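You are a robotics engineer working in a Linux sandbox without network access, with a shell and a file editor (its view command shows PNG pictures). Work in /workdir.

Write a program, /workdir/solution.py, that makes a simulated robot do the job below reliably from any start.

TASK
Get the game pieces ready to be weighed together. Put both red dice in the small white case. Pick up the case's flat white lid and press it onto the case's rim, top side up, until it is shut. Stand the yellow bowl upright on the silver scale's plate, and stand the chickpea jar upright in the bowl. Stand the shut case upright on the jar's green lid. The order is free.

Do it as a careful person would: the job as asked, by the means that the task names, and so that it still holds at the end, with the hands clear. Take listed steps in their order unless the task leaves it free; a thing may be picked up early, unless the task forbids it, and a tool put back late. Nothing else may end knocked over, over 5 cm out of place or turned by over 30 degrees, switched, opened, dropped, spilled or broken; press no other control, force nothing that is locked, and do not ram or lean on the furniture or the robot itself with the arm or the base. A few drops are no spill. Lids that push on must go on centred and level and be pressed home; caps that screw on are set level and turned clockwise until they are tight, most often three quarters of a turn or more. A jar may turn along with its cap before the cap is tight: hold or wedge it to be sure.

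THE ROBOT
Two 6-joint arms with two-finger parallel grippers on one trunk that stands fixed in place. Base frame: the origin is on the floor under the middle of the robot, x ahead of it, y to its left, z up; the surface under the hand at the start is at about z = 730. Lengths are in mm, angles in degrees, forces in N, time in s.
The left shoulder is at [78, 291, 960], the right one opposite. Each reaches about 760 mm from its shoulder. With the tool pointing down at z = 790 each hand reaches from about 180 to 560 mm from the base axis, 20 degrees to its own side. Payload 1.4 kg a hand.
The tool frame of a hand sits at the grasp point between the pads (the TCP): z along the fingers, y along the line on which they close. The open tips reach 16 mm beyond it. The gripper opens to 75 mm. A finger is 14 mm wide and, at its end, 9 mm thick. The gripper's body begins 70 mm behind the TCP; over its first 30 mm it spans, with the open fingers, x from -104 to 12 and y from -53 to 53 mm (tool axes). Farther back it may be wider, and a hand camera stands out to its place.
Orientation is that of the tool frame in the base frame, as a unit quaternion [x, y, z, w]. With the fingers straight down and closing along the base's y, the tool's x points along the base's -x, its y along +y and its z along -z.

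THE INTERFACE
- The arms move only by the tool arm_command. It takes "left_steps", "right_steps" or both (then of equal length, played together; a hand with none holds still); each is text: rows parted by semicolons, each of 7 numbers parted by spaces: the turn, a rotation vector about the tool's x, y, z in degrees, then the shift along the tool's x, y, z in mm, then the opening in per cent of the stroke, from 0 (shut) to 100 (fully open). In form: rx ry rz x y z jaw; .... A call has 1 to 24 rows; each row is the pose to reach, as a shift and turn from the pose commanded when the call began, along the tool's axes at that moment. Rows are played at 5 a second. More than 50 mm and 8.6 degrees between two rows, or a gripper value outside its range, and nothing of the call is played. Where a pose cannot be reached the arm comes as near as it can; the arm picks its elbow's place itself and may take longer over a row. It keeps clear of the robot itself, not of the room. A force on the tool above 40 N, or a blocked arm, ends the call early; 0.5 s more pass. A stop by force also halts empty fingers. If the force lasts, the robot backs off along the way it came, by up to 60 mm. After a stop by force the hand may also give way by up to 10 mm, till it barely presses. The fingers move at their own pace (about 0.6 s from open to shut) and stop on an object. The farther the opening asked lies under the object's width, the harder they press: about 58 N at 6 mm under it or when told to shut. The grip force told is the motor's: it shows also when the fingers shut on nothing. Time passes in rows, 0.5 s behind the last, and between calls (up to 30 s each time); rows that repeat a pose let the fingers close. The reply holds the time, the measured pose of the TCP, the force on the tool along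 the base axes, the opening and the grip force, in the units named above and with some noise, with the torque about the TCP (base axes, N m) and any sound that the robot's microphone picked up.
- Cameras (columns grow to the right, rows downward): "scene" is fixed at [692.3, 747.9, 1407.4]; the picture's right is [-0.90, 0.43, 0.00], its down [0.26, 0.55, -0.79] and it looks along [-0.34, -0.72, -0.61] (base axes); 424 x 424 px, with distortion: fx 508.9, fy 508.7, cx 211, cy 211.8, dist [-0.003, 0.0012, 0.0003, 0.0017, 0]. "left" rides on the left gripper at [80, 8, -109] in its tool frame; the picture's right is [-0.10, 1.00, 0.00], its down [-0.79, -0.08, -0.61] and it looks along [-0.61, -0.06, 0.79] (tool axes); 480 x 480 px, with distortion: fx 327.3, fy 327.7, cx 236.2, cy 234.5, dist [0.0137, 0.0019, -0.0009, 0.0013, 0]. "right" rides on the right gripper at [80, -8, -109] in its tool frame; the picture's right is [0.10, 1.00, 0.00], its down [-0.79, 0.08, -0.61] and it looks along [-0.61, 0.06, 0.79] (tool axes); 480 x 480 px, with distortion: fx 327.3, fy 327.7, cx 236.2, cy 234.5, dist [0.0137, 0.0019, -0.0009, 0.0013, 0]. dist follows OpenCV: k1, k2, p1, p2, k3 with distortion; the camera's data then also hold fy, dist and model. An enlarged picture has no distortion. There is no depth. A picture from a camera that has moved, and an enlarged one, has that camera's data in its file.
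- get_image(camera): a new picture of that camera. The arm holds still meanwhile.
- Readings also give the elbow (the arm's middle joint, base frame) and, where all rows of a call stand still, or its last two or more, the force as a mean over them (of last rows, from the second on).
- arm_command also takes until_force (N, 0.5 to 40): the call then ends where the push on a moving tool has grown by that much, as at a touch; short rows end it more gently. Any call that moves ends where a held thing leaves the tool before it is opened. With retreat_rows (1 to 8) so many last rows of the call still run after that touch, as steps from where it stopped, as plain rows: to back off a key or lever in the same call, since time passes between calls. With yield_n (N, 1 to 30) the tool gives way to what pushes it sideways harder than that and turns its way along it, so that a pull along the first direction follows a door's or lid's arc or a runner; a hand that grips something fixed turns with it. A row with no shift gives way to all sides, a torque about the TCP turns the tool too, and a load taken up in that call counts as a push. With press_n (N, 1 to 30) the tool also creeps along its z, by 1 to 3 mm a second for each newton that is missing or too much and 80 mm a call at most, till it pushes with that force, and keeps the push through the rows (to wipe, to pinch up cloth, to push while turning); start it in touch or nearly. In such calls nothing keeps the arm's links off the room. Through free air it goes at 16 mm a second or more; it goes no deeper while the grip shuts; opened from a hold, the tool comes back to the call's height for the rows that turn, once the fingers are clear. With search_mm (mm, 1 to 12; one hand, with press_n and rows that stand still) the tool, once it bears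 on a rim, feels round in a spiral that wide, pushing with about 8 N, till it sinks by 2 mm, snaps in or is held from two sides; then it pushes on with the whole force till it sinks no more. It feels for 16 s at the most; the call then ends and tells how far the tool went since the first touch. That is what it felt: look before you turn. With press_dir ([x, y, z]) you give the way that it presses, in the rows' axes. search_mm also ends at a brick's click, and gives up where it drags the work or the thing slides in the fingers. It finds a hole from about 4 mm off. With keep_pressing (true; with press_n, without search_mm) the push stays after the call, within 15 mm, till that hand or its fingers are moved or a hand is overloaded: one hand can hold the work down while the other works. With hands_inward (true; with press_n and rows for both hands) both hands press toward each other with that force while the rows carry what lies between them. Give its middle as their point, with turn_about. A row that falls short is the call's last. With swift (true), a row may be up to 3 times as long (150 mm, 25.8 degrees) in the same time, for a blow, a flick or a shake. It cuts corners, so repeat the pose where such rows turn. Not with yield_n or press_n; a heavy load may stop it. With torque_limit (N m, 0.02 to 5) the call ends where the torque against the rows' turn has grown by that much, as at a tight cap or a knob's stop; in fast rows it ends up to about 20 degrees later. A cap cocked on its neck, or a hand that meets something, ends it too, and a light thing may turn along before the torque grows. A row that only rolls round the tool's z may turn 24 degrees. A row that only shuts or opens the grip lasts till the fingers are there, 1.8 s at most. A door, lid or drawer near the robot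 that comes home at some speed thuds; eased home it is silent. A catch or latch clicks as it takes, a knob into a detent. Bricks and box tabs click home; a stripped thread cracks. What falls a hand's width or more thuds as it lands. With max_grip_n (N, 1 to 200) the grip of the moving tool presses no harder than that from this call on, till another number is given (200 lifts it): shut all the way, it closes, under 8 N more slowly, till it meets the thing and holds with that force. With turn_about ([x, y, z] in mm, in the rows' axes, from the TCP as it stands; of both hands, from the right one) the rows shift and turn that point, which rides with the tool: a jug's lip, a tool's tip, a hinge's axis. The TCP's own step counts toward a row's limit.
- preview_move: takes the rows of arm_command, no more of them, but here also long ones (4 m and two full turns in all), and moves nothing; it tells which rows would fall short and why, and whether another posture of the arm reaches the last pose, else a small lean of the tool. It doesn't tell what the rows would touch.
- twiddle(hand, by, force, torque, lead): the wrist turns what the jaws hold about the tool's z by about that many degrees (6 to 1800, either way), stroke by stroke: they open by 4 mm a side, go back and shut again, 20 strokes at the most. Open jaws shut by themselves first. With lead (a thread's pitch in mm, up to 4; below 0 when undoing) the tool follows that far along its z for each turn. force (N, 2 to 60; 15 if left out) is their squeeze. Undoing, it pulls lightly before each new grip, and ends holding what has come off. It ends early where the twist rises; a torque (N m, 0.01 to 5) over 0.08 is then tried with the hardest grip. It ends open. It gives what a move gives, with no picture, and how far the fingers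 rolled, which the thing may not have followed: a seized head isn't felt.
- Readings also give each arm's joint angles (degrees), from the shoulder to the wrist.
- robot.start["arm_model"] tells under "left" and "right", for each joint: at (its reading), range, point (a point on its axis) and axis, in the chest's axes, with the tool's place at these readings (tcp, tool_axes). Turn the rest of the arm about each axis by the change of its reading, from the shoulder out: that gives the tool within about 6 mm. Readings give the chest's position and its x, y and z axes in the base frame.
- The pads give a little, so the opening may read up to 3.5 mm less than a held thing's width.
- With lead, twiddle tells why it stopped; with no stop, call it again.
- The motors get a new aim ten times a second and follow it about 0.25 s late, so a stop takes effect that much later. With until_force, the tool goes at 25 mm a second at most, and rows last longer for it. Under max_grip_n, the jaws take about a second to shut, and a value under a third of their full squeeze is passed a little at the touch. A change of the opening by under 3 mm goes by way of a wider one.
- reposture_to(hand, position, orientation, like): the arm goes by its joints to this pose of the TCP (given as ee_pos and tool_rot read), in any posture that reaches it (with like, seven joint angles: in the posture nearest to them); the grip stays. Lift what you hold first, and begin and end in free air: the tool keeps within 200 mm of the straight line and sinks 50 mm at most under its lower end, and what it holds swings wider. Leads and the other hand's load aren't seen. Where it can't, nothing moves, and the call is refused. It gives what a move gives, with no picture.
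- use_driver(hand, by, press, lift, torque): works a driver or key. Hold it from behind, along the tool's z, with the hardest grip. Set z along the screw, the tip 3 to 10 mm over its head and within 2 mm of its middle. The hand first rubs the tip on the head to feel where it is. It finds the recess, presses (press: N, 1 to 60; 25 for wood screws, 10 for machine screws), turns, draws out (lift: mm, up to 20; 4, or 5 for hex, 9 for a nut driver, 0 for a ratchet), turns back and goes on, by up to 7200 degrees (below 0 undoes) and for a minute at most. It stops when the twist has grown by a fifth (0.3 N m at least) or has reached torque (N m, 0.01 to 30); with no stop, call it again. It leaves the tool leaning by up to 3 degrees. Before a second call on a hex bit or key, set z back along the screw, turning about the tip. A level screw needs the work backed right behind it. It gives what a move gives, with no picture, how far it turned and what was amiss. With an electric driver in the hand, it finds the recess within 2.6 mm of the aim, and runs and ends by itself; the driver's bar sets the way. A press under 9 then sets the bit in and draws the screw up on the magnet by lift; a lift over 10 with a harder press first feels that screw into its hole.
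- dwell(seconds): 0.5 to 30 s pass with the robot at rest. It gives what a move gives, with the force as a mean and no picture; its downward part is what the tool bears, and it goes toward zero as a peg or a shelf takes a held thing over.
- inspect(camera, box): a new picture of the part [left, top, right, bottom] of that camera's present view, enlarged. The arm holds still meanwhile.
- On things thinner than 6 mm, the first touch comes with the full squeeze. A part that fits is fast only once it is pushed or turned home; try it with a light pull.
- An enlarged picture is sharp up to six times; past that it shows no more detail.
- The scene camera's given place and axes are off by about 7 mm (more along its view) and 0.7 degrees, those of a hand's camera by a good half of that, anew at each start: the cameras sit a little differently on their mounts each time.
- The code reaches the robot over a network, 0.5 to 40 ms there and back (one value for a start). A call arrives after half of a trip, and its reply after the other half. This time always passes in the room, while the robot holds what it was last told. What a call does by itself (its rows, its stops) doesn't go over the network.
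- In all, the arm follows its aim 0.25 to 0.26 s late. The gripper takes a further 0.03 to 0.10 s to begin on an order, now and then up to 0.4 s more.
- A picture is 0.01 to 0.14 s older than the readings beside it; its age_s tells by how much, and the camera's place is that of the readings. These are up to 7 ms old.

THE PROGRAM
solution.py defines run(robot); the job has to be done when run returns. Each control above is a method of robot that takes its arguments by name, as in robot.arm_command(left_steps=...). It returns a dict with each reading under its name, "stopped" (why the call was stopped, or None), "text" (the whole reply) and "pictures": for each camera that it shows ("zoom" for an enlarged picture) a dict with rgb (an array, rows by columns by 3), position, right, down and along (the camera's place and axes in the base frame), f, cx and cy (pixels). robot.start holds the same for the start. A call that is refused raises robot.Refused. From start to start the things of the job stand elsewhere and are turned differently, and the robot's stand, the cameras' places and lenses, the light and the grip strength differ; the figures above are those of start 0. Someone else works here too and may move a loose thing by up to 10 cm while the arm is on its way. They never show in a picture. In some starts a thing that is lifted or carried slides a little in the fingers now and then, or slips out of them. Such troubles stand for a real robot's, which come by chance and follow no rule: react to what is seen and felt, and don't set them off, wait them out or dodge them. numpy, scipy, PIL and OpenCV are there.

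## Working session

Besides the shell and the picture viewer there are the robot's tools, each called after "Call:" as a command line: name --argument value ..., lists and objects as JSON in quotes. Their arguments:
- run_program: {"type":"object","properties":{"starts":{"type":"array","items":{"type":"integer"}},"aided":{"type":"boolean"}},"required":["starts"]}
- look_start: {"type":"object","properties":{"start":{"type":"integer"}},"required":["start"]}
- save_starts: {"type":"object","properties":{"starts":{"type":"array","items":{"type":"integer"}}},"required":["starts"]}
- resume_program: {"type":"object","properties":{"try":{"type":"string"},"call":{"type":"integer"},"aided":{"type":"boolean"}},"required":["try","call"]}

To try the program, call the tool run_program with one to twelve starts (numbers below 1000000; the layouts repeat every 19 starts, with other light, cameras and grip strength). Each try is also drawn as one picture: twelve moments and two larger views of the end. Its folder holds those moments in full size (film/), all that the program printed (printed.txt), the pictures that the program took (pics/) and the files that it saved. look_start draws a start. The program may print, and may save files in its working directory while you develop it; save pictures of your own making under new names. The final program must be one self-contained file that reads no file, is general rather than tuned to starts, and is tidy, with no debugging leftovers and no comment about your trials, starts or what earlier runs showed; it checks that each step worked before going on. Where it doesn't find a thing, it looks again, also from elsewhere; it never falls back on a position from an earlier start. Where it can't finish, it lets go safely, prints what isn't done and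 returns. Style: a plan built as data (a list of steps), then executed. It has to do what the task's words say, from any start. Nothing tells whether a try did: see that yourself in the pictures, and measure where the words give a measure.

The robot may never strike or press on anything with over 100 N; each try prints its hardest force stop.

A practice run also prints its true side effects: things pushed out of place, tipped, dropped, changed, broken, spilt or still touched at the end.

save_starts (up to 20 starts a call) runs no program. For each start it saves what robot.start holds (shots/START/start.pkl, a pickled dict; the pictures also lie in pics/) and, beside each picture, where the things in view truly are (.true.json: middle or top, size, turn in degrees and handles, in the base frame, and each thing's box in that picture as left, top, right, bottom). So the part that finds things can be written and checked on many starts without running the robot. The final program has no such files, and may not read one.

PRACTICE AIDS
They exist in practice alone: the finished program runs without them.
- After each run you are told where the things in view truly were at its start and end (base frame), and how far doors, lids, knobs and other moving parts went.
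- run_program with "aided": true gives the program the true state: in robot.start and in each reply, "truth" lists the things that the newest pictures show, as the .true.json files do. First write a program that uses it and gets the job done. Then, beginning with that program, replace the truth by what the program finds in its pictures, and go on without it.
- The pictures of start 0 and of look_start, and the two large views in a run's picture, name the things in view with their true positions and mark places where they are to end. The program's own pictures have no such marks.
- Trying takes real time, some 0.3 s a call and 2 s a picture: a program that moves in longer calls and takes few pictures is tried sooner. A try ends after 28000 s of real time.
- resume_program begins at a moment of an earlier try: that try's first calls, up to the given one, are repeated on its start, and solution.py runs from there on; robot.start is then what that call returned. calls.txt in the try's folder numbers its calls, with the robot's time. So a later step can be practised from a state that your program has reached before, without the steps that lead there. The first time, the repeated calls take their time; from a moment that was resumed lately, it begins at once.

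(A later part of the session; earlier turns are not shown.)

```bash
cd /workdir; sed -n 520,1060p solution.py
```

```text
    for _, frame in sorted(fits, key=lambda f: -f[0]):
        if all(norm(twist_between(frame, other)) > 15 for other in result):
            result.append(frame)
    return result[:3]


# ---------------------------------------------------------------- kinematics

MOVING = [0, 1, 3, 4, 5, 6]
SPRINGS = np.array([80, 80, 80, 10, 10, 10])          # N m per radian


def angle_about(axis, start, end):
    across = (axis[0] * (start[1] * end[2] - start[2] * end[1]) + axis[1] * (start[2] * end[0] - start[0] * end[2])
              + axis[2] * (start[0] * end[1] - start[1] * end[0]))
    return np.degrees(np.arctan2(across, start @ end - (start @ axis) * (end @ axis)))


class Chain:
    """An arm's joints: a turntable, three parallel hinges, a side swing and a roll."""

    def __init__(self, start, side):
        model, chest = start["arm_model"][side], np.array(start["chest position"])
        self.home, self.range = np.array(model["at"])[MOVING], np.array(model["range"])[MOVING]
        self.points, axes = np.array(model["point"])[MOVING] + chest, np.array(model["axis"])[MOVING]
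        self.axes = axes / np.linalg.norm(axes, axis=1)[:, None]
        self.tool = pose(Rotation.from_matrix(np.array(model["tool_axes"]).T).as_matrix(), model["tcp"] + chest)
        self.wrist = self.points[5] + self.axes[5] * ((self.points[4] - self.points[5]) @ self.axes[5])

    def forward(self, joints):
        """The tool's pose, and each joint's axis and a point on it."""
        rotation, shift, axes, points = np.eye(3), np.zeros(3), [], []
        for axis, point, angle in zip(self.axes, self.points, joints - self.home):
            axes.append(rotation @ axis)
            points.append(rotation @ point + shift)
            rotation = rotation @ turn(axis * angle)
            shift = points[-1] - rotation @ point
        return pose(rotation, shift) @ self.tool, np.array(axes), np.array(points)

    def pose(self, joints):
        return self.forward(joints)[0]

    def jacobian(self, joints):
        tool, axes, points = self.forward(joints)
        return np.vstack([np.radians(np.cross(axes, tool[:3, 3] - points)).T, axes.T])

    def solve(self, tool, stretch=False):
        """The joints for a pose of the tool; where the arm is too short, None or its full stretch."""
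        axes, points, motion = self.axes, self.points, tool @ inverse(self.tool)
        wrist = apply(motion, self.wrist)
        base = angle_about(axes[0], self.wrist - points[0], wrist - points[0])
        back = turn(-base * axes[0])
        wrist, rotation = points[0] + back @ (wrist - points[0]), back @ motion[:3, :3]
        pointing, ahead = rotation @ axes[5], np.cross(axes[1], axes[4])
        ahead = ahead * np.sign(ahead @ axes[5])
        sideways = np.clip(pointing @ axes[1], -1, 1)
        swung = ahead * np.sqrt(1 - sideways ** 2) + axes[1] * sideways
        swing, pitch = angle_about(axes[4], axes[5], swung), angle_about(axes[1], ahead, pointing)
        rest = (turn(pitch * axes[1]) @ turn(swing * axes[4])).T @ rotation
        roll = angle_about(axes[5], axes[4], rest @ axes[4])
        reach = wrist - turn(pitch * axes[1]) @ (self.wrist - points[3]) - points[1]
        upper, lower = points[2] - points[1], points[3] - points[2]
        cosine = (reach @ reach - upper @ upper - lower @ lower) / (2 * norm(upper) * norm(lower))
        if abs(cosine) > 1 and not stretch:
            return None
        bent = angle_about(axes[1], upper, lower)
        elbow = np.sign(bent) * np.degrees(np.arccos(np.clip(cosine, -1, 1))) - bent
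        shoulder = angle_about(axes[1], upper + turn(elbow * axes[1]) @ lower, reach)
        joints = self.home + [base, shoulder, elbow, pitch - shoulder - elbow, swing, roll]
        middle = self.range.mean(1)
        return middle + (joints - middle + 180) % 360 - 180

    def room(self, joints):
        """Degrees left to the nearest end of a joint's range."""
        if joints is None:
            return -np.inf
        return min((joints - self.range[:, 0]).min(), (self.range[:, 1] - joints).min())

    def give(self, joints, force):
        """How far the joints' aims have to lead for the tool to push with a force."""
        return np.degrees(np.degrees(self.jacobian(joints)[:3].T) @ force / 1000 / SPRINGS)

    def torques(self, joints, payload):
        """Gravity's torque on each joint in N m, from rough masses."""
        tool, axes, points = self.forward(joints)
        masses = [(2, points[2], 1.3), (3, points[3], 1.0), (5, points[5], 0.5),
                  (6, apply(tool, [-45, 0, -85]), 0.6), (6, tool[:3, 3], payload)]
        result = np.zeros(6)
        for carriers, place, mass in masses:
            arms = place - points[:carriers]
            result[:carriers] += 0.0098 * mass * (arms[:, 0] * axes[:carriers, 1] - arms[:, 1] * axes[:carriers, 0])
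        return result


# ---------------------------------------------------------------- what is known, and how well

SCENE_DOUBT = [4.5, 4.5, 9, 0.5, 0.5, 0.5]          # both in the camera's axes
MOUNT_DOUBT = [2.5, 2.5, 5.5, 0.3, 0.3, 0.3]
BASE_DOUBT = [3.5, 3.5, 3.5, 0.3, 0.6, 0.1]
JOINT_DOUBT = [0.6, 0.8, 0.8, 2.5, 1.7, 2.4]
SAG_DOUBT = [0.001, 0.07, 0.1, 0.4, 0.4, 0.4]
PLAY_DOUBT = np.array([0.3, 0.3, 0.3, 0.5, 0.5, 0.5])
ARM_DOUBTS = {"base": BASE_DOUBT, "offset": JOINT_DOUBT, "sag": SAG_DOUBT, "play": PLAY_DOUBT}
TABLE_MIDDLE = np.array([400, 240, TABLE + 60])
PLAUSIBLE, CERTAIN, STRIKING = 0.5, 0.62, 0.72          # shares of a shape's edge points that a picture must bear out
GRAIN = 0.3          # a clarity so far below those shares marks an outline that lies on mere grain
STANDING = np.array([1, 1, 0.01, 0.01, 0.01, 1])


class Thing:
    """A thing's pose is in the base frame, or in the tool frame of the hand that holds it."""

    def __init__(self, kind):
        self.kind, self.frame, self.holder = kind, None, None
        self.last, self.plausible = None, PLAUSIBLE

    @property
    def shape(self):
        return (SHADED_SHAPES if self.holder else SHAPES)[self.kind]


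class Belief:
    """A Kalman filter over the cameras' mounts, the joints' reading errors and the things' poses."""

    def __init__(self, start, things):
        self.things = {name: Thing(kind) for name, kind in things.items()}
        self.chains = {side: Chain(start, side) for side in SIDES}
        doubts = {"scene": SCENE_DOUBT, **{name: np.zeros(6) for name in things}}
        for side in SIDES:
            doubts.update({(side, part): doubt for part, doubt in {"mount": MOUNT_DOUBT, **ARM_DOUBTS}.items()})
        self.slots = {key: slice(6 * i, 6 * i + 6) for i, key in enumerate(doubts)}
        self.state = np.zeros(6 * len(doubts))
        self.spread = np.diag(np.concatenate(list(doubts.values())) ** 2.0)
        self.footings = {side: self.footing(side) for side in SIDES}
        self.joints, self.readings, self.openings = {}, {}, {}
        self.payloads = dict.fromkeys(SIDES, 0.0)
        self.read(start)
        self.scene = Picture("scene", start["pictures"]["scene"]).given
        self.mounts = {side: inverse(self.readings[side]) @ Picture(side, start["pictures"][side]).given
                       for side in SIDES}
        for side, mount in self.mounts.items():
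            slot, axes = self.slots[side, "mount"], both(mount[:3, :3])
            self.spread[slot, slot] = axes @ self.spread[slot, slot] @ axes.T

    def read(self, reply):
        """Takes in a reply's readings; the joints' play is partly forgotten as they move."""
        for side in SIDES:
            joints = np.array(reply[side + "_joint angles"])[MOVING]
            reading = pose(Rotation.from_quat(reply[side + "_tool_rot"]).as_matrix(), reply[side + "_ee_pos"])
            if side in self.joints:
                if np.abs(twist_between(reading, self.readings[side])).max() < 0.25:
                    joints, reading = self.joints[side], self.readings[side]
                moved = np.abs(joints - self.joints[side])
                kept = np.exp(-(moved + 0.3 * moved.max()) / 25)
                slot = self.slots[side, "play"]
                self.state[slot] *= kept
                self.spread[slot] *= kept[:, None]
                self.spread[:, slot] *= kept
                self.spread[slot, slot] += np.diag(PLAY_DOUBT ** 2 * (1 - kept ** 2))
            self.joints[side], self.readings[side] = joints, reading
            self.openings[side] = reply[side + "_gripper_width"]

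    def part(self, key):
        return self.state[self.slots[key]]

    def picker(self, key):
        result = np.zeros((6, len(self.state)))
        result[:, self.slots[key]] = np.eye(6)
        return result

    def joint_errors(self, side, joints):
        """The matrix that gives the true joint angles less the read ones from the state."""
        load = self.chains[side].torques(joints, self.payloads[side])
        return (self.picker((side, "offset")) + self.picker((side, "play"))
                + load[:, None] * self.picker((side, "sag")))

    def footing(self, side):
        """The twist of a whole arm per unit of the state.

        The readings are taken to be about right in the middle of the table, whatever the joints' offsets.
        """
        chain = self.chains[side]
        slope = chain.jacobian(chain.solve(tool_pose(TABLE_MIDDLE * [1, SIDES[side], 1], 0, 90)))
        slope[3:] = 0
        return self.picker((side, "base")) - slope @ self.picker((side, "offset"))

    def hand_at(self, side, reading, joints):
        """The true pose of a tool at some reading, and its twist per unit of the state."""
        chain, errors = self.chains[side], self.joint_errors(side, joints)
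        true = joints + errors @ self.state
        frame = nudged(reading, twist_between(chain.pose(joints), chain.pose(true)))
        slope = lever(frame[:3, 3] - TABLE_MIDDLE * [1, SIDES[side], 1]) @ self.footings[side]
        return nudged(frame, slope @ self.state), slope + chain.jacobian(true) @ errors

    def hand(self, side):
        return self.hand_at(side, self.readings[side], self.joints[side])

    def reading_for(self, side, frame):
        """What the motors read when the tool is truly at this pose."""
        reading = frame
        for _ in range(3):
            joints = self.chains[side].solve(reading, stretch=True)
            reading = nudged(reading, twist_between(self.hand_at(side, reading, joints)[0], frame))
        return reading

    def riding(self, side, local, key):
        hand, slope = self.hand(side)
        frame = hand @ nudged(local, self.part(key))
        return frame, lever(frame[:3, 3] - hand[:3, 3]) @ slope + both(hand[:3, :3]) @ self.picker(key)

    def camera(self, camera):
        if camera in SIDES:
            return self.riding(camera, self.mounts[camera], (camera, "mount"))
        frame = self.scene @ nudged(np.eye(4), self.part("scene"))
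        return frame, both(self.scene[:3, :3]) @ self.picker("scene")

    def target(self, name):
        if name in SIDES:
            return self.hand(name)
        thing = self.things[name]
        if thing.holder:
            return self.riding(thing.holder, thing.frame, name)
        return nudged(thing.frame, self.part(name)), self.picker(name)

    def pose(self, name):
        return self.target(name)[0]

    def relation(self, origin, target):
        """One located frame in the axes of another, with its twist per unit of the state."""
        (base, base_slope), (frame, slope) = origin, target
        slope = both(base[:3, :3].T) @ (slope - lever(frame[:3, 3] - base[:3, 3]) @ base_slope)
        return inverse(base) @ frame, slope

    def reset(self, key, doubt):
        slot = self.slots[key]
        self.state[slot] = self.spread[slot] = self.spread[:, slot] = 0
        self.spread[slot, slot] = np.diag(np.square(doubt))

    def put(self, name, frame, doubt, holder=None):
        """Starts afresh with a thing at a pose in the base frame."""
        thing = self.things[name]
        thing.holder, thing.frame = holder, inverse(self.pose(holder)) @ frame if holder else frame
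        self.reset(name, doubt)

    def unlearn(self, side):
        """Starts afresh with an arm's reading errors."""
        for part, doubt in ARM_DOUBTS.items():
            self.reset((side, part), doubt)

    def vagueness(self, camera, name):
        """By how many mm a thing may be off across a camera's view."""
        slope = self.relation(self.camera(camera), self.target(name))[1][:2]
        return np.sqrt(np.linalg.eigvalsh(slope @ self.spread @ slope.T)[-1])

    def loosen(self, name, doubt):
        slot = self.slots[name]
        self.spread[slot, slot] += np.diag(np.square(doubt))

    def correct(self, relation, measured, information):
        """Takes in a measured pose; `relation` gives the expected one for the present state."""
        prior = self.state.copy()
        for _ in range(3):
            expected, slope = relation()
            gain = self.spread @ slope.T @ np.linalg.solve(
                np.eye(6) + information @ slope @ self.spread @ slope.T, information)
            self.state = prior + gain @ (twist_between(expected, measured) + slope @ (self.state - prior))
        self.spread -= gain @ slope @ self.spread
        self.spread = (self.spread + self.spread.T) / 2

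    def touch(self, side, height):
        """Takes in that a hand's lowest fingertip rests on a level surface."""
        tips = np.vstack([(FINGER[0] + [0, self.openings[side] / 2, 0]) * [1, sign, 1] for sign in (-1, 1)])
        tip = pose(None, tips[apply(self.pose(side), tips)[:, 2].argmin()])

        def relation():
            hand, slope = self.hand(side)
            return hand @ tip, lever(hand[:3, :3] @ tip[:3, 3]) @ slope

        measured = relation()[0]
        measured[2, 3] = height
        self.correct(relation, measured, np.diag([0, 0, 1 / 1.5 ** 2, 0, 0, 0]))

    def screens(self, camera, name):
        """Everything that may stand between a camera and the named thing, in camera axes."""
        view = inverse(self.camera(camera)[0])
        result = [Screen(view, BEAM_HULL, 0)]
        for other, thing in self.things.items():
            if other != name and thing.frame is not None:
                frame = view @ self.pose(other)
                if frame[2, 3] > -thing.shape.radius and not (other == "bowl" and self.in_bowl(name)):
                    result += [Screen(frame, planes, 1.0 if other == "scale" else -0.7) for planes in thing.shape.hulls]
        for side, chain in self.chains.items():
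            hand, own = view @ self.pose(side), side == camera
            held = name in self.things and self.things[name].holder == side
            if name != side:
                result += [Screen(hand @ pose(None, [0, sign * self.openings[side] / 2, 0]), planes,
                                  -1.0 if own or held else -4)
                           for sign, hulls in FINGER_HULLS.items() for planes in hulls]
            result.append(Screen(hand, PALM_HULL, -1 if own else -8))
            if not own:
                result += [Screen(hand, WRIST_HULL, -8), Screen(hand, CAMERA_HULL, -5)]
                _, axes, points = chain.forward(self.joints[side])
                for start, end in (points[1:3], points[2:4]):
                    along = (end - start) / norm(end - start)
                    link = pose(np.column_stack([np.cross(axes[1], along), axes[1], along]), start)
                    result.append(Screen(view @ link, LINK_HULL, -5))
        return result

    def in_bowl(self, name):
        if name not in self.known():
            return False
        place = (self.pose(name) - self.pose("bowl"))[:3, 3]
        return norm(place[:2]) < BOWL_RADIUS and 0 < place[2] < BOWL_HEIGHT

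    def expectation(self, camera, name):
        """A thing's shape and pose as a camera should see it, its slope, and what may hide it."""
        shape = open_fingers(self.openings[name]) if name in SIDES else self.things[name].shape
        return shape, *self.relation(self.camera(camera), self.target(name)), self.screens(camera, name)

    def share(self, picture, name):
        """How much of a thing's outline a camera should have in view."""
        shape, frame, _, screens = self.expectation(picture.camera, name)
        return traces_of(picture, shape, frame, screens, 30)[1]

    def spot(self, name, camera, frame, doubt):
        """Starts afresh with a thing that a camera shows on the ray toward this pose."""
        self.put(name, frame, [150, 150, *doubt[2:]])
        seen = inverse(self.camera(camera)[0]) @ frame
        ray, information = seen[:3, 3] / norm(seen[:3, 3]), np.zeros((6, 6))
        information[:3, :3] = (np.eye(3) - np.outer(ray, ray)) / doubt[0] ** 2
        self.correct(lambda: self.relation(self.camera(camera), self.target(name)), seen, information)

    def sight(self, picture, name, least=PLAUSIBLE):
        """Looks for a thing, or a hand's fingers, where it is expected, and learns from the fit.

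        Gives the fit's quality if it is there, 0 if it is not, None if too little of it is in view.
        """
        shape, frame, slope, screens = self.expectation(picture.camera, name)
        share = traces_of(picture, shape, frame, screens, 30)[1]
        if share < 0.25 or shape.radius * picture.focus[0] / norm(frame[:3, 3]) < 7:
            return None
        per_mm = np.r_[1e-4 + 0.5 / picture.focus, 0.004 + 4 / shape.radius ** 2]
        floor = np.r_[[0.1, 0.1, 0.4] + norm(frame[:3, 3]) * per_mm, np.full(3, 0.25 + 12 / shape.radius)]
        aim = both(Rotation.align_vectors([frame[:3, 3] / norm(frame[:3, 3])], [UP])[0].as_matrix())
        floor = aim @ np.diag((shape.roughness * floor) ** 2) @ aim.T
        spread = slope @ self.spread @ slope.T
        fits = [fit_shape(picture, shape, shifted(frame, UP * depth), spread + floor, screens)
                for depth in ((0, -6, 6, -12, 12) if name in SIDES else (0,))]
        fit = max(filter(None, fits), key=lambda fit: fit.quality, default=None)
        if fit and fit.quality < STRIKING and shape.spacing:
            starts = [shifted(fit.frame, [0, sign * shape.spacing, 0]) for sign in (-1, 1)]
            fits = filter(None, (fit_shape(picture, shape, frame, spread + floor, screens, start) for start in starts))
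            fit = max((other for other in fits if other.quality > fit.quality + 0.08),
                      key=lambda other: other.quality, default=fit)
        if fit is None or fit.count < 12 or fit.quality * min(1, fit.share / (0.7 * share)) < least \
                or fit.clarity < least - GRAIN:
            return 0.0 if share > 0.5 else None
        information = np.linalg.solve(np.eye(6) + fit.information @ floor, fit.information)
        miss = twist_between(frame, fit.frame)
        strain = miss @ np.linalg.solve(np.eye(6) + information @ spread, information) @ miss
        if strain > 45:
            return 0.0
        self.correct(lambda: self.relation(self.camera(picture.camera), self.target(name)), fit.frame, information)
        return fit.quality

    def snapshot(self):
        return copy.deepcopy((self.state, self.spread, self.joints, self.readings,
                              [(thing.frame, thing.holder) for thing in self.things.values()]))

    def restore(self, snapshot):
        self.state, self.spread, self.joints, self.readings, places = copy.deepcopy(snapshot)
        for thing, place in zip(self.things.values(), places):
            thing.frame, thing.holder = place

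    def suppose(self, side, frame):
        """Sets an arm as if it stood at a pose, to judge the view from there."""
        self.readings[side] = self.reading_for(side, frame)
        self.joints[side] = self.chains[side].solve(self.readings[side], stretch=True)

    def known(self):
        return [name for name, thing in self.things.items() if thing.frame is not None]

    def standing(self):
        return [name for name in self.known() if not self.things[name].holder]

    def forget(self, name):
        thing = self.things[name]
        thing.last = None if thing.holder or thing.frame is None else self.pose(name)
        thing.frame = thing.holder = None


# ---------------------------------------------------------------- moving an arm

FULL_OPENING = 75.0
SLANT = tool_pose([0, 0, 0], 0, 60)[:3, :3]
CLEAR_HEIGHT, SHOULDER_RADIUS = 1000.0, 105.0
RAISED_CHANGES = sorted(itertools.product([30, 60, *range(0, -200, -15)], [0, 10, 20, 30, 45]),
                        key=lambda change: abs(change[0]) + 8 * change[1])
SOUNDS = ("snap", "pop")          # the lid going on, and coming off
BEARING = 4.0            # N upward on the tool that friction alone does not give


class Trouble(Exception):
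    """A move, a grip or a look did not go as planned."""


class Blocked(Trouble):
    """A step can't be done as things stand now."""


class Missing(Blocked):
    """A thing is to be seen from nowhere."""


class Room:
    """The table, the robot's beam and the things as obstacles for one hand and what it holds."""

    def __init__(self, belief, opening, load=None, skip=()):
        self.points, self.margins = hand_skin(opening)
        if load is not None:
            shape, frame = load
            carried = apply(frame, np.vstack([edge.points[::3] for edge in shape.edges]))
            self.points = np.vstack([self.points, carried])
            self.margins = np.r_[self.margins, np.zeros(len(carried))]
        self.things = [(inverse(belief.pose(name)), thing.shape) for name, thing in belief.things.items()
                       if thing.frame is not None and not thing.holder and name not in skip]

    def clearance(self, points, margins):
        """How far some points keep from the things, beyond their margins."""
        least, margins = np.inf, np.broadcast_to(margins, len(points))
        for view, shape in self.things:
            local = apply(view, points)
            near = (np.hypot(local[:, 0], local[:, 1]) < shape.radius + 45) & (local[:, 2] < shape.height + 45)
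            if near.any():
                for planes in shape.hulls:
                    outside = (local[near] @ planes[:, :3].T + planes[:, 3]).max(1)
                    least = min(least, (outside - margins[near]).min())
        return least

    def gap(self, hand, slack=0.0):
        """The least gap left at this pose of the hand; the table's and the beam's count for `slack` more."""
        points = apply(hand, self.points)
        return min((points[:, 2] - TABLE - self.margins).min() + slack, beam_gap(points) + slack,
                   self.clearance(points, self.margins))


class Arm:
    """Brings one tool to true poses. `aim` is the pose last commanded, in the motors' own terms."""

    def __init__(self, robot, belief, side):
        self.robot, self.belief, self.side, self.chain = robot, belief, side, belief.chains[side]
        self.aim, self.opening, self.force = belief.readings[side], FULL_OPENING, np.zeros(3)
        self.load, self.heard = None, []

    def pose(self):
        return self.belief.pose(self.side)

    def width(self):
        return self.belief.openings[self.side]

    def holds(self, width):
        return abs(self.width() - width) < 5 and self.width() > 1.0

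    def room(self, skip=()):
        load = None
        if self.load:
            load = self.belief.things[self.load].shape, inverse(self.pose()) @ self.belief.pose(self.load)
        return Room(self.belief, self.width(), load, skip)

    def polar(self, frame):
        """A pose as reach, bearing, height, yaw off the bearing, and lean."""
        offset = frame[:3, 3] - self.chain.points[0]
        bearing, yaw = heading(offset), heading(frame[:3, 1]) - 90
        lean = unturn(turn(-UP * yaw) @ frame[:3, :3] @ SLANT.T)
        return np.r_[np.hypot(*offset[:2]), bearing, frame[2, 3], wrapped(yaw - bearing), lean]

    def framed(self, polar):
        reach, bearing, height, yaw = polar[:4]
        place = self.chain.points[0] + turn(UP * bearing) @ [reach, 0, 0]
        return pose(turn(UP * (bearing + yaw)) @ turn(polar[4:]) @ SLANT, [place[0], place[1], height])

    def leant(self, frame, angle):
        """The pose made less steep in the plane of the arm."""
        return nudged(frame, np.r_[0, 0, 0, turn(UP * heading(frame[:3, 3] - self.chain.points[0])) @ [0, -angle, 0]])

    def allows(self, joints, bend):
        """Whether the robot takes these angles with the elbow bent by so many degrees, and other margins alike."""
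        if joints is None or not bend < joints[2] < 160 or self.chain.room(joints) < bend / 4:
            return False
        outline = apply(self.chain.pose(joints), HAND_OUTLINE)
        shoulder_gap = np.linalg.norm(outline - self.chain.points[0], axis=1).min() - SHOULDER_RADIUS
        return min(beam_gap(outline) - BEAM_MARGIN, shoulder_gap) > bend / 4

    def reaches(self, frame, bend=28):
        """Whether the tool gets to a true pose."""
        joints = self.chain.solve(shifted(frame, -self.belief.footings[self.side][:3] @ self.belief.state))
        return joints is not None and self.allows(joints - self.belief.part((self.side, "offset")), bend)

    def eased(self, aim):
        """An aim made just so much less steep as the wrist's range and a safely bent elbow demand.

        Near a straight elbow the joints' friction reads as a large force on the tool.
        """
        for angle in np.r_[np.arange(0, 4, 0.25), np.arange(4, 30, 0.75)]:
            joints = self.chain.solve(self.leant(aim, angle))
            if joints is not None and joints[2] > max(32 - 2 * angle, 24) and joints[3] < self.chain.range[3, 1] - 1:
                return self.leant(aim, angle)
        return aim

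    def awkwardness(self, frame):
        reach, _, _, yaw = self.polar(frame)[:4]
        return (yaw / 22) ** 2 + (max(0, reach - 420) / 40) ** 2 / 2 + (max(0, 260 - reach) / 30) ** 2

    def can_place(self, frame, rise, room, bend):
        above = shifted(frame, UP * rise * bend / 36)
        return self.reaches(frame, bend) and self.reaches(above, bend) and room.gap(frame, 10) > 5

    def between(self, start, end, step):
        """Poses from one to another that swing round the shoulder and keep a carried thing level."""
        first, last = self.polar(start), self.polar(end)
        change = last - first
        length = norm([change[0], np.radians(change[1]) * max(first[0], last[0]), change[2]])
        angle = abs(change[1] + change[3]) + norm(change[4:])
        count = int(max(length / step, angle / min(7.5, step / 4))) + 1
        return [self.framed(first + change * k / count) for k in range(1, count + 1)]

    def play(self, aims):
        way = [self.aim]
        for aim in aims:
            last, twist = way[-1], twist_between(way[-1], self.eased(aim))
            count = int(norm(twist[3:]) / 8) + 1
            way += [nudged(last, twist * k / count) for k in range(1, count + 1)]
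        for first in range(1, len(way), 24):
            part = way[first:first + 24]
            steps = [inverse(self.aim) @ aim for aim in part]
            rows = [(*unturn(step[:3, :3]), *step[:3, 3], 100 * self.opening / FULL_OPENING) for step in steps]
            text = ";".join(" ".join(f"{value:.2f}" for value in row) for row in rows)
            reply = self.robot.arm_command(**{self.side + "_steps": text})
            self.belief.read(reply)
            self.aim, self.force = part[-1], np.array(reply[self.side + "_ft_force"])
            sounds = [sound for sound in SOUNDS if sound in str(reply.get("heard"))]
```

```bash
cd /workdir; sed -n 1060,1560p solution.py
```

```text
            sounds = [sound for sound in SOUNDS if sound in str(reply.get("heard"))]
            self.heard += sounds
            short = re.search(r"out of reach\D*(\d+)", reply["text"])
            if reply["stopped"]:
                self.aim = self.belief.readings[self.side]
                raise Trouble(reply["stopped"])
            if short:
                self.aim = way[first + int(short[1]) - 2]          # the row before stays in command
                raise Trouble("a pose is out of reach")
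            if "pop" in sounds:
                raise Trouble("the lid popped off")

    def nudge(self, twist, step=8, rests=1):
        count = int(max(norm(twist[:3]) / step, norm(twist[3:]) / min(7.5, step / 2))) + 1
        aims = [nudged(self.aim, twist * k / count) for k in range(1, count + 1)]
        self.play(aims + aims[-1:] * rests)

    def miss(self, goal):
        """The twist by which the reading has to change for the tool to be at a true pose."""
        return twist_between(self.belief.readings[self.side], self.belief.reading_for(self.side, goal))

    def borne(self, gap):
        """Whether something bears the tool; far above where it should, that takes a clearer force."""
        return self.force[2] > BEARING * (2 if gap > 8 else 1)

    def settle(self, goal, tolerance, step=8):
        """Corrects the aim until the tool rests within some mm of a pose; tells whether it does."""
        gain = 1.0
        for _ in range(9):
            miss = self.miss(goal)
            if norm(miss[:3] * [1, 1, 0.7]) < tolerance and norm(miss[3:]) < 0.4 + 0.4 * tolerance:
                return True
            if miss[2] < 0 and self.borne(-miss[2]):
                return False
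            self.nudge(miss * gain, step)
            gain = 0.8
        return False

    def grip(self, opening):
        rows = 2 + int(abs(opening - self.width()) / 25)
        self.opening = opening
        self.play([self.aim] * rows)

    def free(self, corners, room, lane):
        """Whether a way through true poses keeps 20 mm clear; for a lane at each end, nearly as clear as that end."""
        ends = [(end[:3, 3], room.gap(end) - 3) for end in (self.pose(), corners[-1])]
        stops = [self.belief.readings[self.side]] + [self.belief.reading_for(self.side, corner) for corner in corners]
        for start, end in zip(stops, stops[1:]):
            for aim in map(self.eased, self.between(start, end, 25)):
                joints = self.chain.solve(aim, stretch=True)
                frame = self.belief.hand_at(self.side, aim, joints)[0]
                wanted = min(20, *(gap + max(0, norm(frame[:3, 3] - place) - lane) / 5 for place, gap in ends))
                if room.gap(frame) < wanted or norm((aim - stops[0])[:3, 3]) > 30 and not self.allows(joints, 3):
                    return False
        return True

    def route(self, goal, room):
        """Corner poses of a free way to a pose: straight there, or else over the obstacles and round the beam."""
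        start = self.pose()
        heights = [None, *np.arange(max(start[2, 3], goal[2, 3]), 1130, 25)]
        for lane, wide, height in itertools.product((0, 90), (False, True), heights):
            first, last = ([self.off_beam(end)] if wide else [] for end in (start, goal))
            over = [] if height is None else [self.raised(end, height) for end in first + last or (start, goal)]
            corners = first + over + last + [goal]
            if self.free(corners, room, lane):
                return corners
        raise Blocked("there is no free way")

    def off_beam(self, frame):
        """The pose moved ahead so far that the hand can rise past the beam."""
        column = np.vstack([apply(frame, HAND_OUTLINE) + UP * height for height in (0, 40, 80)])
        ahead = next((ahead for ahead in range(0, 80, 10) if beam_gap(column + [ahead, 0, 0]) > 35), 80)
        return shifted(frame, [ahead, 0, 0])

    def raised(self, frame, height):
        """The pose at another height, drawn in, put out or less steep as far as the arm demands."""
        polar = self.polar(frame)
        polar[2] = height
        for reach, angle in RAISED_CHANGES:
            result = self.leant(self.framed(polar + reach * np.eye(7)[0]), angle)
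            if self.reaches(result, 32):
                return result
        return self.framed(polar)

    def follow(self, corners):
        """Passes through true poses in free air, keeping the lead that makes up for a load's weight."""
        lead = twist_between(self.belief.readings[self.side], self.aim) * (self.belief.payloads[self.side] > 0.1)
        aims = [self.aim]
        for corner in corners:
            aim = nudged(self.belief.reading_for(self.side, corner), lead)
            aims += self.between(aims[-1], aim, 28 if self.load else 45)
        self.play(aims[1:] + aims[-1:] * 2)

    def travel(self, goal):
        self.follow(self.route(goal, self.room()))

    def lower(self, goal):
        """Creeps down to a pose, correcting sideways, until it is there or something stops it."""
        gaps = [-self.miss(goal)[2]]
        while gaps[-1] > 0.7 and not self.borne(gaps[-1]) and len(gaps) < 25:
            if len(gaps) > 3 and gaps[-1] < 8 and gaps[-4] - gaps[-1] < 1.2:
                break
            step = 0.6 * self.miss(goal)
            step[2] = -np.clip(0.4 * gaps[-1], 2.5, 10)
            self.nudge(step, 4)
            gaps.append(-self.miss(goal)[2])

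    def bear(self, force, sound=None):
        """Presses straight down, harder and harder, until a sound is heard or a force is reached; tells if it is."""
        start = self.belief.readings[self.side][2, 3]
        for _ in range(int(force / 2) + 6):
            if self.force[2] > force or sound in self.heard or self.belief.readings[self.side][2, 3] < start - 12:
                break
            aimed, lead = self.chain.solve(self.aim, True), self.chain.give(self.belief.joints[self.side], -2 * UP)
            self.nudge(twist_between(self.chain.pose(aimed), self.chain.pose(aimed + lead)), 5)
        return self.force[2] > force

    def relax(self):
        """Aims at the pose that the tool has, so that it springs nowhere when the fingers move."""
        self.nudge(twist_between(self.aim, self.belief.readings[self.side]), 10, 2)

    def lift_off(self):
        """Raises the fingertips just clear of what they touch."""
        self.relax()
        level = self.belief.readings[self.side]
        for _ in range(10):
            miss = twist_between(self.belief.readings[self.side], level)
            if miss[2] < -0.7:
                return
            self.nudge(np.r_[0.6 * miss[:2], 2.5, 0.6 * miss[3:]])

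    def rise(self):
        """Goes straight up over all that stands on the table."""
        start = self.off_beam(self.pose())
        if start[2, 3] < CLEAR_HEIGHT - 20:
            self.follow([start] + [self.raised(start, z) for z in np.linspace(start[2, 3], CLEAR_HEIGHT, 4)[1:]])


# ---------------------------------------------------------------- looking

Posture = namedtuple("Posture", "frame doubt")
UPRIGHT, LEANING = Posture(np.eye(4), (5, 5, 0.01, 0.01, 0.01, 9)), Posture(np.eye(4), (12, 12, 8, 10, 10, 9))
ON_ITS_SIDE = [Posture(upright([0, 0, 0], yaw) @ LYING, (10, 10, 2, 1, 1, 9)) for yaw in (0, 180)]
POSTURES = {"bowl": [UPRIGHT, LEANING], "jar": [UPRIGHT, *ON_ITS_SIDE, LEANING]}
# What a thing may come to stand on: its height and its half sides.
TOPS = {"jar": (JAR_HEIGHT, [25, 25]), "bowl": (BOWL_FLOOR, [30, 30]), "scale": (SCALE_HEIGHT, [85, 110])}
FINE = ("die", "lid", "case")
FINGERS_SEEN = 0.7
RIVAL_YAWS = {"die": (0, 22, 45, 67), "scale": (0, 180)}
BY_LOOKS = ["bowl", "jar", "shut case", "case", "lid", "die", "scale"]
SUSPICION = {**dict.fromkeys(BY_LOOKS, 1), "die": 0.5, "scale": 0.5}          # what a miss says against the camera
PROOF = defaultdict(lambda: CERTAIN, scale=STRIKING)          # the quality that a fit needs far from any known place
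CLEAR = defaultdict(lambda: CERTAIN, case=0.8, lid=0.8, scale=0.8)          # and the one that needs no second view
Hunch = namedtuple("Hunch", "eye merit")
Reading = namedtuple("Reading", "verdicts merit places snapshot")
HELD_DRIFT = np.array([0.7, 0.2, 0.7, 0.3, 1.0, 0.3])
HELD_SLIDE = np.array([6, 1, 6, 2, 10, 2])


class Eyes:
    """Takes pictures and feeds them to the belief."""

    def __init__(self, robot, belief):
        self.robot, self.belief, self.hunches = robot, belief, {}
        self.views = {camera: Picture(camera, data) for camera, data in robot.start["pictures"].items()}
        self.unsure = {side for side in SIDES if not belief.sight(self.views[side], side, FINGERS_SEEN)}

    def develop(self, camera, data):
        """Makes a picture of a reply; a hand camera's place in it is the arm's newest reading."""
        picture = Picture(camera, data)
        if camera in SIDES:
            self.belief.readings[camera] = picture.given @ inverse(self.belief.mounts[camera])
        return picture

    def picture(self, camera):
        """A new picture; a hand's camera whose mount is still unsure is tied to its fingers by it."""
        picture = self.views[camera] = self.develop(camera, self.robot.get_image(camera=camera)["pictures"][camera])
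        if camera in self.unsure and self.belief.sight(picture, camera, FINGERS_SEEN):
            self.unsure.remove(camera)
        return picture

    def close_up(self, camera, names, margin=25):
        """An enlarged picture of the place where some things are thought to be, if that is in view."""
        view, into, corners = self.views[camera], inverse(self.belief.camera(camera)[0]), []
        for name in names:
            shape = self.belief.things[name].shape
            seen = apply(into @ self.belief.pose(name), UP * shape.height / 2)
            middle = view.project(seen)
            if seen[2] > 40 and 0 < middle.min() and middle.max() < view.size:
                radius = (np.hypot(shape.radius, shape.height / 2) + margin) * view.focus[0] / seen[2]
                corners += [middle - radius, middle + radius]
        if not corners:
            return None
        low, high = np.min(corners, 0), np.max(corners, 0)
        side = int(np.clip((high - low).max(), view.size / 6, view.size - 2))
        left, top = np.clip((low + high - side) / 2, 0, view.size - side).astype(int).tolist()
        reply = self.robot.inspect(camera=camera, box=[left, top, left + side, top + side])
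        return self.develop(camera, reply["pictures"]["zoom"])

    def recognise(self, picture, name, lenient):
        """Sights a thing; if lenient, it allows for a nudge or a slide in the fingers where that fails."""
        belief, held = self.belief, self.belief.things[name].holder
        belief.loosen(name, HELD_DRIFT if held else 0.25 * STANDING)
        vague = picture.camera in SIDES and belief.vagueness(picture.camera, name) > 8
        verdict = belief.sight(picture, name, PROOF[name] if vague else belief.things[name].plausible)
        if verdict == 0 and lenient:
            saved = belief.snapshot()
            belief.loosen(name, HELD_SLIDE if held else 7 * STANDING)
            verdict = belief.sight(picture, name, PROOF[name])
            if not verdict:
                belief.restore(saved)
        return verdict

    def interpret(self, picture, names, lenient):
        """Sights things one after another; gives the verdicts, their merit and what follows from them."""
        belief = self.belief
        verdicts = {name: self.recognise(picture, name, lenient) for name in names}
        view = inverse(belief.camera(picture.camera)[0])
        return Reading(verdicts, sum(verdict - 0.4 for verdict in verdicts.values() if verdict is not None),
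                       {name: (view @ belief.pose(name))[:2, 3] for name in names}, belief.snapshot())

    def study(self, picture, names, lenient=False):
        """Sights things in a picture, the most striking first; gives each one's verdict.

        One wrong fit misleads a hand's camera on all the rest. So where it misses something, each thing in view
        is tried as the first, also with the arm's errors unlearnt. Such a reading is kept if it explains more,
        and has a missed thing clearly elsewhere.
        """
        belief, camera, saved = self.belief, picture.camera, self.belief.snapshot()
        names = sorted(names, key=lambda name: BY_LOOKS.index(belief.things[name].kind))
        best = plain = self.interpret(picture, names, lenient)
        in_view = [name for name in names if plain.verdicts[name] is not None and not belief.things[name].holder]
        missed = [name for name in in_view if not plain.verdicts[name]]
        if camera in SIDES and len(in_view) > 1 and sum(SUSPICION[belief.things[name].kind] for name in missed) >= 1:
            for afresh, first in itertools.product((False, True), in_view):
                belief.restore(saved)
                if afresh:
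                    belief.unlearn(camera)
                elif first == in_view[0] or belief.vagueness(camera, first) < 4:
                    continue
                other = self.interpret(picture, list(dict.fromkeys([first, *names])), lenient)
                found = [name for name in in_view if other.verdicts[name]]
                elsewhere = any(norm(other.places[name] - plain.places[name]) > 8 for name in found if name in missed)
                if elsewhere and len(found) > 1 and other.merit > best.merit + 0.5 * afresh:
                    best = other
                    if found == in_view:
                        break
            belief.restore(best.snapshot)
        return best.verdicts

    def cross_check(self, picture):
        """Sights all things. A hunch that shows from another place is settled; one that fails to is easily beaten."""
        for name, verdict in self.study(picture, self.belief.known()).items():
            hunch = self.hunches.get(name)
            if hunch and norm(picture.given[:3, 3] - hunch.eye) > 80:
                if verdict:
                    del self.hunches[name]
                elif verdict == 0:
                    self.hunches[name] = hunch._replace(merit=CERTAIN)

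    def examine(self, camera, names):
        closer = self.close_up(camera, names)
        return self.study(closer, names, lenient=True) if closer else {}

    def look(self, camera, *wanted):
        """Looks with one camera, and closer at small or missed things among the wanted; gives the verdicts."""
        belief = self.belief
        if camera not in SIDES:
            in_view = any(belief.share(self.views[camera], name) > 0.3 for name in wanted)
            return self.examine(camera, wanted) if in_view else {}
        verdicts = self.study(self.picture(camera), belief.known())
        doubtful = [name for name in wanted
                    if verdicts[name] == 0 or verdicts[name] and belief.things[name].kind in FINE]
        for name, verdict in self.examine(camera, doubtful).items():
            verdicts[name] = verdict or verdicts[name]
        return verdicts

    def crowded(self, name, frame):
        """Whether another thing already stands at a place."""
        belief = self.belief
        for other in set(belief.standing()) - {name}:
            offset = (belief.pose(other) - frame)[:3, 3]
            radii = belief.things[name].shape.radius + belief.things[other].shape.radius
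            if abs(offset[2]) < 5 and norm(offset[:2]) < radii / 2 + 12:
                return True
        return False

    def landed(self, name, frame, way):
        """A pose on the table, moved along an upward way onto the first thing that would bear it there."""
        belief = self.belief
        for support, (top, half) in TOPS.items():
            if support != name and support in belief.standing() and tilt(belief.pose(support)) < 10:
                rise = belief.pose(support)[2, 3] + top - frame[2, 3]
                raised = shifted(frame, way * rise / way[2])
                if rise > 3 and (np.abs((inverse(belief.pose(support)) @ raised)[:2, 3]) < half).all():
                    return raised
        return frame

    def recall(self, name, picture):
        """Whether a lost thing shows where it last stood after all."""
        belief, last = self.belief, self.belief.things[name].last
        if last is None or self.crowded(name, last):
            return False
        saved = belief.snapshot()
        belief.put(name, last, 2 * STANDING)
        if belief.share(picture, name) > 0.5 and self.examine(picture.camera, [name]).get(name):
            self.hunches.pop(name, None)
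            return True
        belief.restore(saved)
        return False

    def guesses(self, name, picture, height):
        """Yields poses at which a picture may show a thing, each with its posture."""
        belief, kind = self.belief, self.belief.things[name].kind
        eye, screens = belief.camera(picture.camera)[0], belief.screens(picture.camera, name)
        for posture in POSTURES.get(kind, [UPRIGHT]):
            for frame in red_spots(picture, eye, height) if kind == "die" \
                    else candidates(picture, SHAPES[kind], eye, height, screens, posture):
                middle = apply(frame @ posture.frame, UP * SHAPES[kind].height / 2)
                frame = self.landed(name, frame, eye[:3, 3] - middle)
                if posture is not UPRIGHT or not self.crowded(name, frame):
                    yield frame @ posture.frame, posture

    def search(self, name, picture, height):
        """Looks for a thing all over a picture, and keeps the find that a close-up bears out best.

        A find that is not clear is a hunch, which only a better find replaces.
        """
        belief, camera, saved = self.belief, picture.camera, self.belief.snapshot()
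        merit, state = self.hunches[name].merit + 0.03 if name in self.hunches else CERTAIN, None
        for guess, posture in self.guesses(name, picture, height):
            belief.spot(name, camera, guess, posture.doubt)
            closer = self.close_up(camera, [name], 20)
            for yaw in RIVAL_YAWS.get(belief.things[name].kind, (0,)) if closer else ():
                belief.restore(saved)
                belief.spot(name, camera, guess @ upright([0, 0, 0], yaw), posture.doubt)
                if posture is not UPRIGHT:
                    belief.sight(picture, name)
                    belief.loosen(name, np.divide(posture.doubt, 5))
                quality = belief.sight(closer, name, PROOF[name]) or 0
                quality -= max(0, 0.7 - belief.share(closer, name)) / 2
                if quality >= merit:
                    merit, state = quality, belief.snapshot()
            belief.restore(saved)
            if state and merit >= CLEAR[name]:
                break
        if state:
            belief.restore(state)
            self.hunches.pop(name, None)
            if merit < CLEAR[name]:
                self.hunches[name] = Hunch(picture.given[:3, 3], merit)
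        return bool(state)


# ---------------------------------------------------------------- grips

# frame: the tool in the thing's axes; way: the direction of the approach in tool axes; depth: how
# far the tips pass the thing's top; width: what the shut fingers should read.
Grasp = namedtuple("Grasp", "frame way depth opening width cost")
PAD = np.array([-2.0, 0.0, 10.0])


def level_grasps(height, clearance, sides, pitches, spare, depth):
    """Grips with the fingers closing level; `sides` lists each azimuth with the width across it."""
    result = []
    for azimuth, width, cost in sides:
        for pitch in pitches:
            frame = tool_pose([0, 0, 0], azimuth, pitch)
            frame = shifted(frame, UP * height - apply(frame, PAD))
            frame = shifted(frame, UP * max(0, clearance - apply(frame, FINGER[0])[:, 2].min()))
            result.append(Grasp(frame, UP, depth, min(width + spare, FULL_OPENING), width, cost + abs(90 - pitch) / 2))
    return result


def rim_grasps():
    """Grips on the bowl's wall, one finger inside, leaning along the rim by various angles."""
    result = []
    for azimuth in range(0, 360, 15):
        for flip in (0, 180):
            for lean in (0, 15, 30, 42, 50, 56):
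                wall = pose(turn([-17, 0, 0]) @ turn([0, 0, flip]), [0, 63.0, 41.0])
                slope = tool_pose([0, 0, 0], 0, 90 - lean)
                frame = upright([0, 0, 0], azimuth) @ wall @ shifted(slope, -apply(slope, PAD))
                result.append(Grasp(frame, -slope[2, :3], 24, 42, 4, lean / 2))
    return result


STEEP, ANY_PITCH = (120, 110, 100, 90, 82, 74, 66, 58, 50), (110, 100, 90, 80, 70, 60, 50, 42, 35, 29, 23, 18)
LID_SIDES = [(0, 39, 0), (180, 39, 0), (90, 55, 8), (270, 55, 8)]
GRASPS = {
    "die": level_grasps(8, 5.5, [(a, 16, abs(wrapped(a, 90))) for a in range(0, 360, 15)], STEEP, 24, 15),
    "lid": level_grasps(4, 0.5, LID_SIDES, STEEP, 22, 10),
    "bowl": rim_grasps(),
    "jar": level_grasps(104, 0, [(a, 57, 0) for a in range(0, 360, 15)], ANY_PITCH, 30, 38),
    # The pads must cover the lid's side at any pitch: their edges alone would wedge it off.
    "shut case": [grasp for pitch in ANY_PITCH[:-1]
                  for grasp in level_grasps(np.interp(pitch, [29, 60], [68, 58]), 0, LID_SIDES, [pitch], 24, 38)],
}
# Held by its long sides, the lid pivots least when the case rocks under it; held steeply, it is seen best.
PRESSING_GRASPS = level_grasps(4, 0.5, LID_SIDES[:2], STEEP[:-1], 22, 10)
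LYING_GRASPS = [grasp._replace(frame=inverse(LYING) @ shifted(grasp.frame, [103 - JAR_HEIGHT / 2, 0, 0]))
                for grasp in level_grasps(JAR_RADIUS, 0, [(0, 57, 0)], (130, 120, 110, 90, 75, 60, 45), 30, 45)
                + level_grasps(JAR_RADIUS, 0, [(180, 57, 0)], (90, 75, 60, 45), 30, 45)]


def backed(frame, way, distance):
    return frame @ pose(None, -distance * np.asarray(way))


# ---------------------------------------------------------------- the job

THINGS = {"bowl": "bowl", "jar": "jar", "scale": "scale", "case": "case", "lid": "lid", "die 1": "die", "die 2": "die"}
MASSES = {"bowl": 0.2, "jar": 0.35}
STAND_OFF = 45
STRAINS = ((40, 0), (32, 15), (22, 50))          # the least bend of the elbow, and what so little costs
FREE_IN_GRIP, GRIP_DOUBT = [1, 0, 1, 0, 1, 0], [2, 1, 2.5, 2.5, 3, 4]          # in tool axes
LOOSE_LID_DOUBT = [3, 3, 2, 4, 4, 2]
# Where a hand goes to look about: reach, bearing, azimuth (both toward its own side) and pitch.
OUTLOOKS = [(270, -10, -15, 70), (270, 10, 20, 88), (270, -25, -70, 88), (270, 20, 55, 70), (400, 0, 0, 75),
            (400, -20, -50, 70)]
# A place for a thing: what it stands on (None for the table), the poses on that which will do, how
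# high above them the thing is brought in, and the grips for it if not all will do.
Seat = namedtuple("Seat", "support frames rise grasps", defaults=[None])
Choice = namedtuple("Choice", "cost arm grasp")


def turned_seats(place, step):
    return [upright(place, yaw) for yaw in range(0, 360, step)]


class Job:
    """Finds, fetches and sets down the things."""

    def __init__(self, robot):
        self.belief = Belief(robot.start, THINGS)
        self.eyes = Eyes(robot, self.belief)
        self.arms = {side: Arm(robot, self.belief, side) for side in SIDES}
        self.working, self.grasp, self.ground, self.failed = None, None, [], []
        self.heights, self.packed, self.unfound = dict.fromkeys(THINGS, TABLE), set(), set()

    # ---- finding things

    def park(self, arm):
        sign = SIDES[arm.side]
        arm.travel(tool_pose([260, 440 * sign, CLEAR_HEIGHT], 30 * sign, 80))

    def use(self, arm):
        """Makes way for one arm."""
        for other in self.arms.values():
            if other is not arm and self.working in (None, other):
                other.rise()
                self.park(other)
        self.working = arm

    def outlooks(self):
        """Yields new pictures from all cameras, then from one place after another."""
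        first = [self.working.side] if self.working else []
        for camera in dict.fromkeys([*first, "scene", *SIDES]):
            yield self.eyes.picture(camera)
        carrier = next((arm for arm in self.arms.values() if arm.load), None)
        for arm in self.arms.values():
            arm.rise()
            if arm is carrier:
                arm.travel(arm.framed(np.r_[380, 30 * SIDES[arm.side], arm.polar(arm.pose())[2], 0,
                                            arm.polar(arm.pose())[4:]]))
            else:
                self.park(arm)
        yield self.eyes.picture("scene")
        for arm in sorted(self.arms.values(), key=lambda arm: arm is carrier):
            if arm is carrier:
                self.put_away()
            sign = SIDES[arm.side]
            for reach, bearing, azimuth, pitch in OUTLOOKS:
                self.working = self.working if carrier else arm
                place = arm.framed(np.r_[reach, bearing * sign, CLEAR_HEIGHT, 0, 0, 0, 0])[:3, 3]
                arm.travel(tool_pose(place, azimuth * sign, pitch))
                yield self.eyes.picture(arm.side)
            self.park(arm)

    def survey(self):
        """Finds all the things, and ties the hands' cameras to them."""
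        self.find(THINGS, itertools.chain([self.eyes.views["scene"]], self.outlooks()))
        for side in SIDES:
            self.eyes.look(side)

    def review(self):
        """Checks the things against a new picture of the scene, and finds again any that has moved or is lost."""
        belief, picture = self.belief, self.eyes.picture("scene")
        self.ground += [belief.pose(name)[:2, 3] for name in belief.standing() if name not in self.eyes.hunches]
        for name, verdict in self.eyes.study(picture, belief.known()).items():
            if verdict == 0 and not belief.things[name].holder and not self.eyes.look("scene", name).get(name):
                saved = belief.snapshot()
                belief.forget(name)
                if not self.discover(name, picture):
                    belief.restore(saved)
        self.find([name for name in THINGS if name not in self.unfound])

    def discover(self, name, picture):
        if not (self.eyes.recall(name, picture)
                or any(self.eyes.search(name, picture, height) for height in {TABLE, self.heights[name]})):
            return False
```

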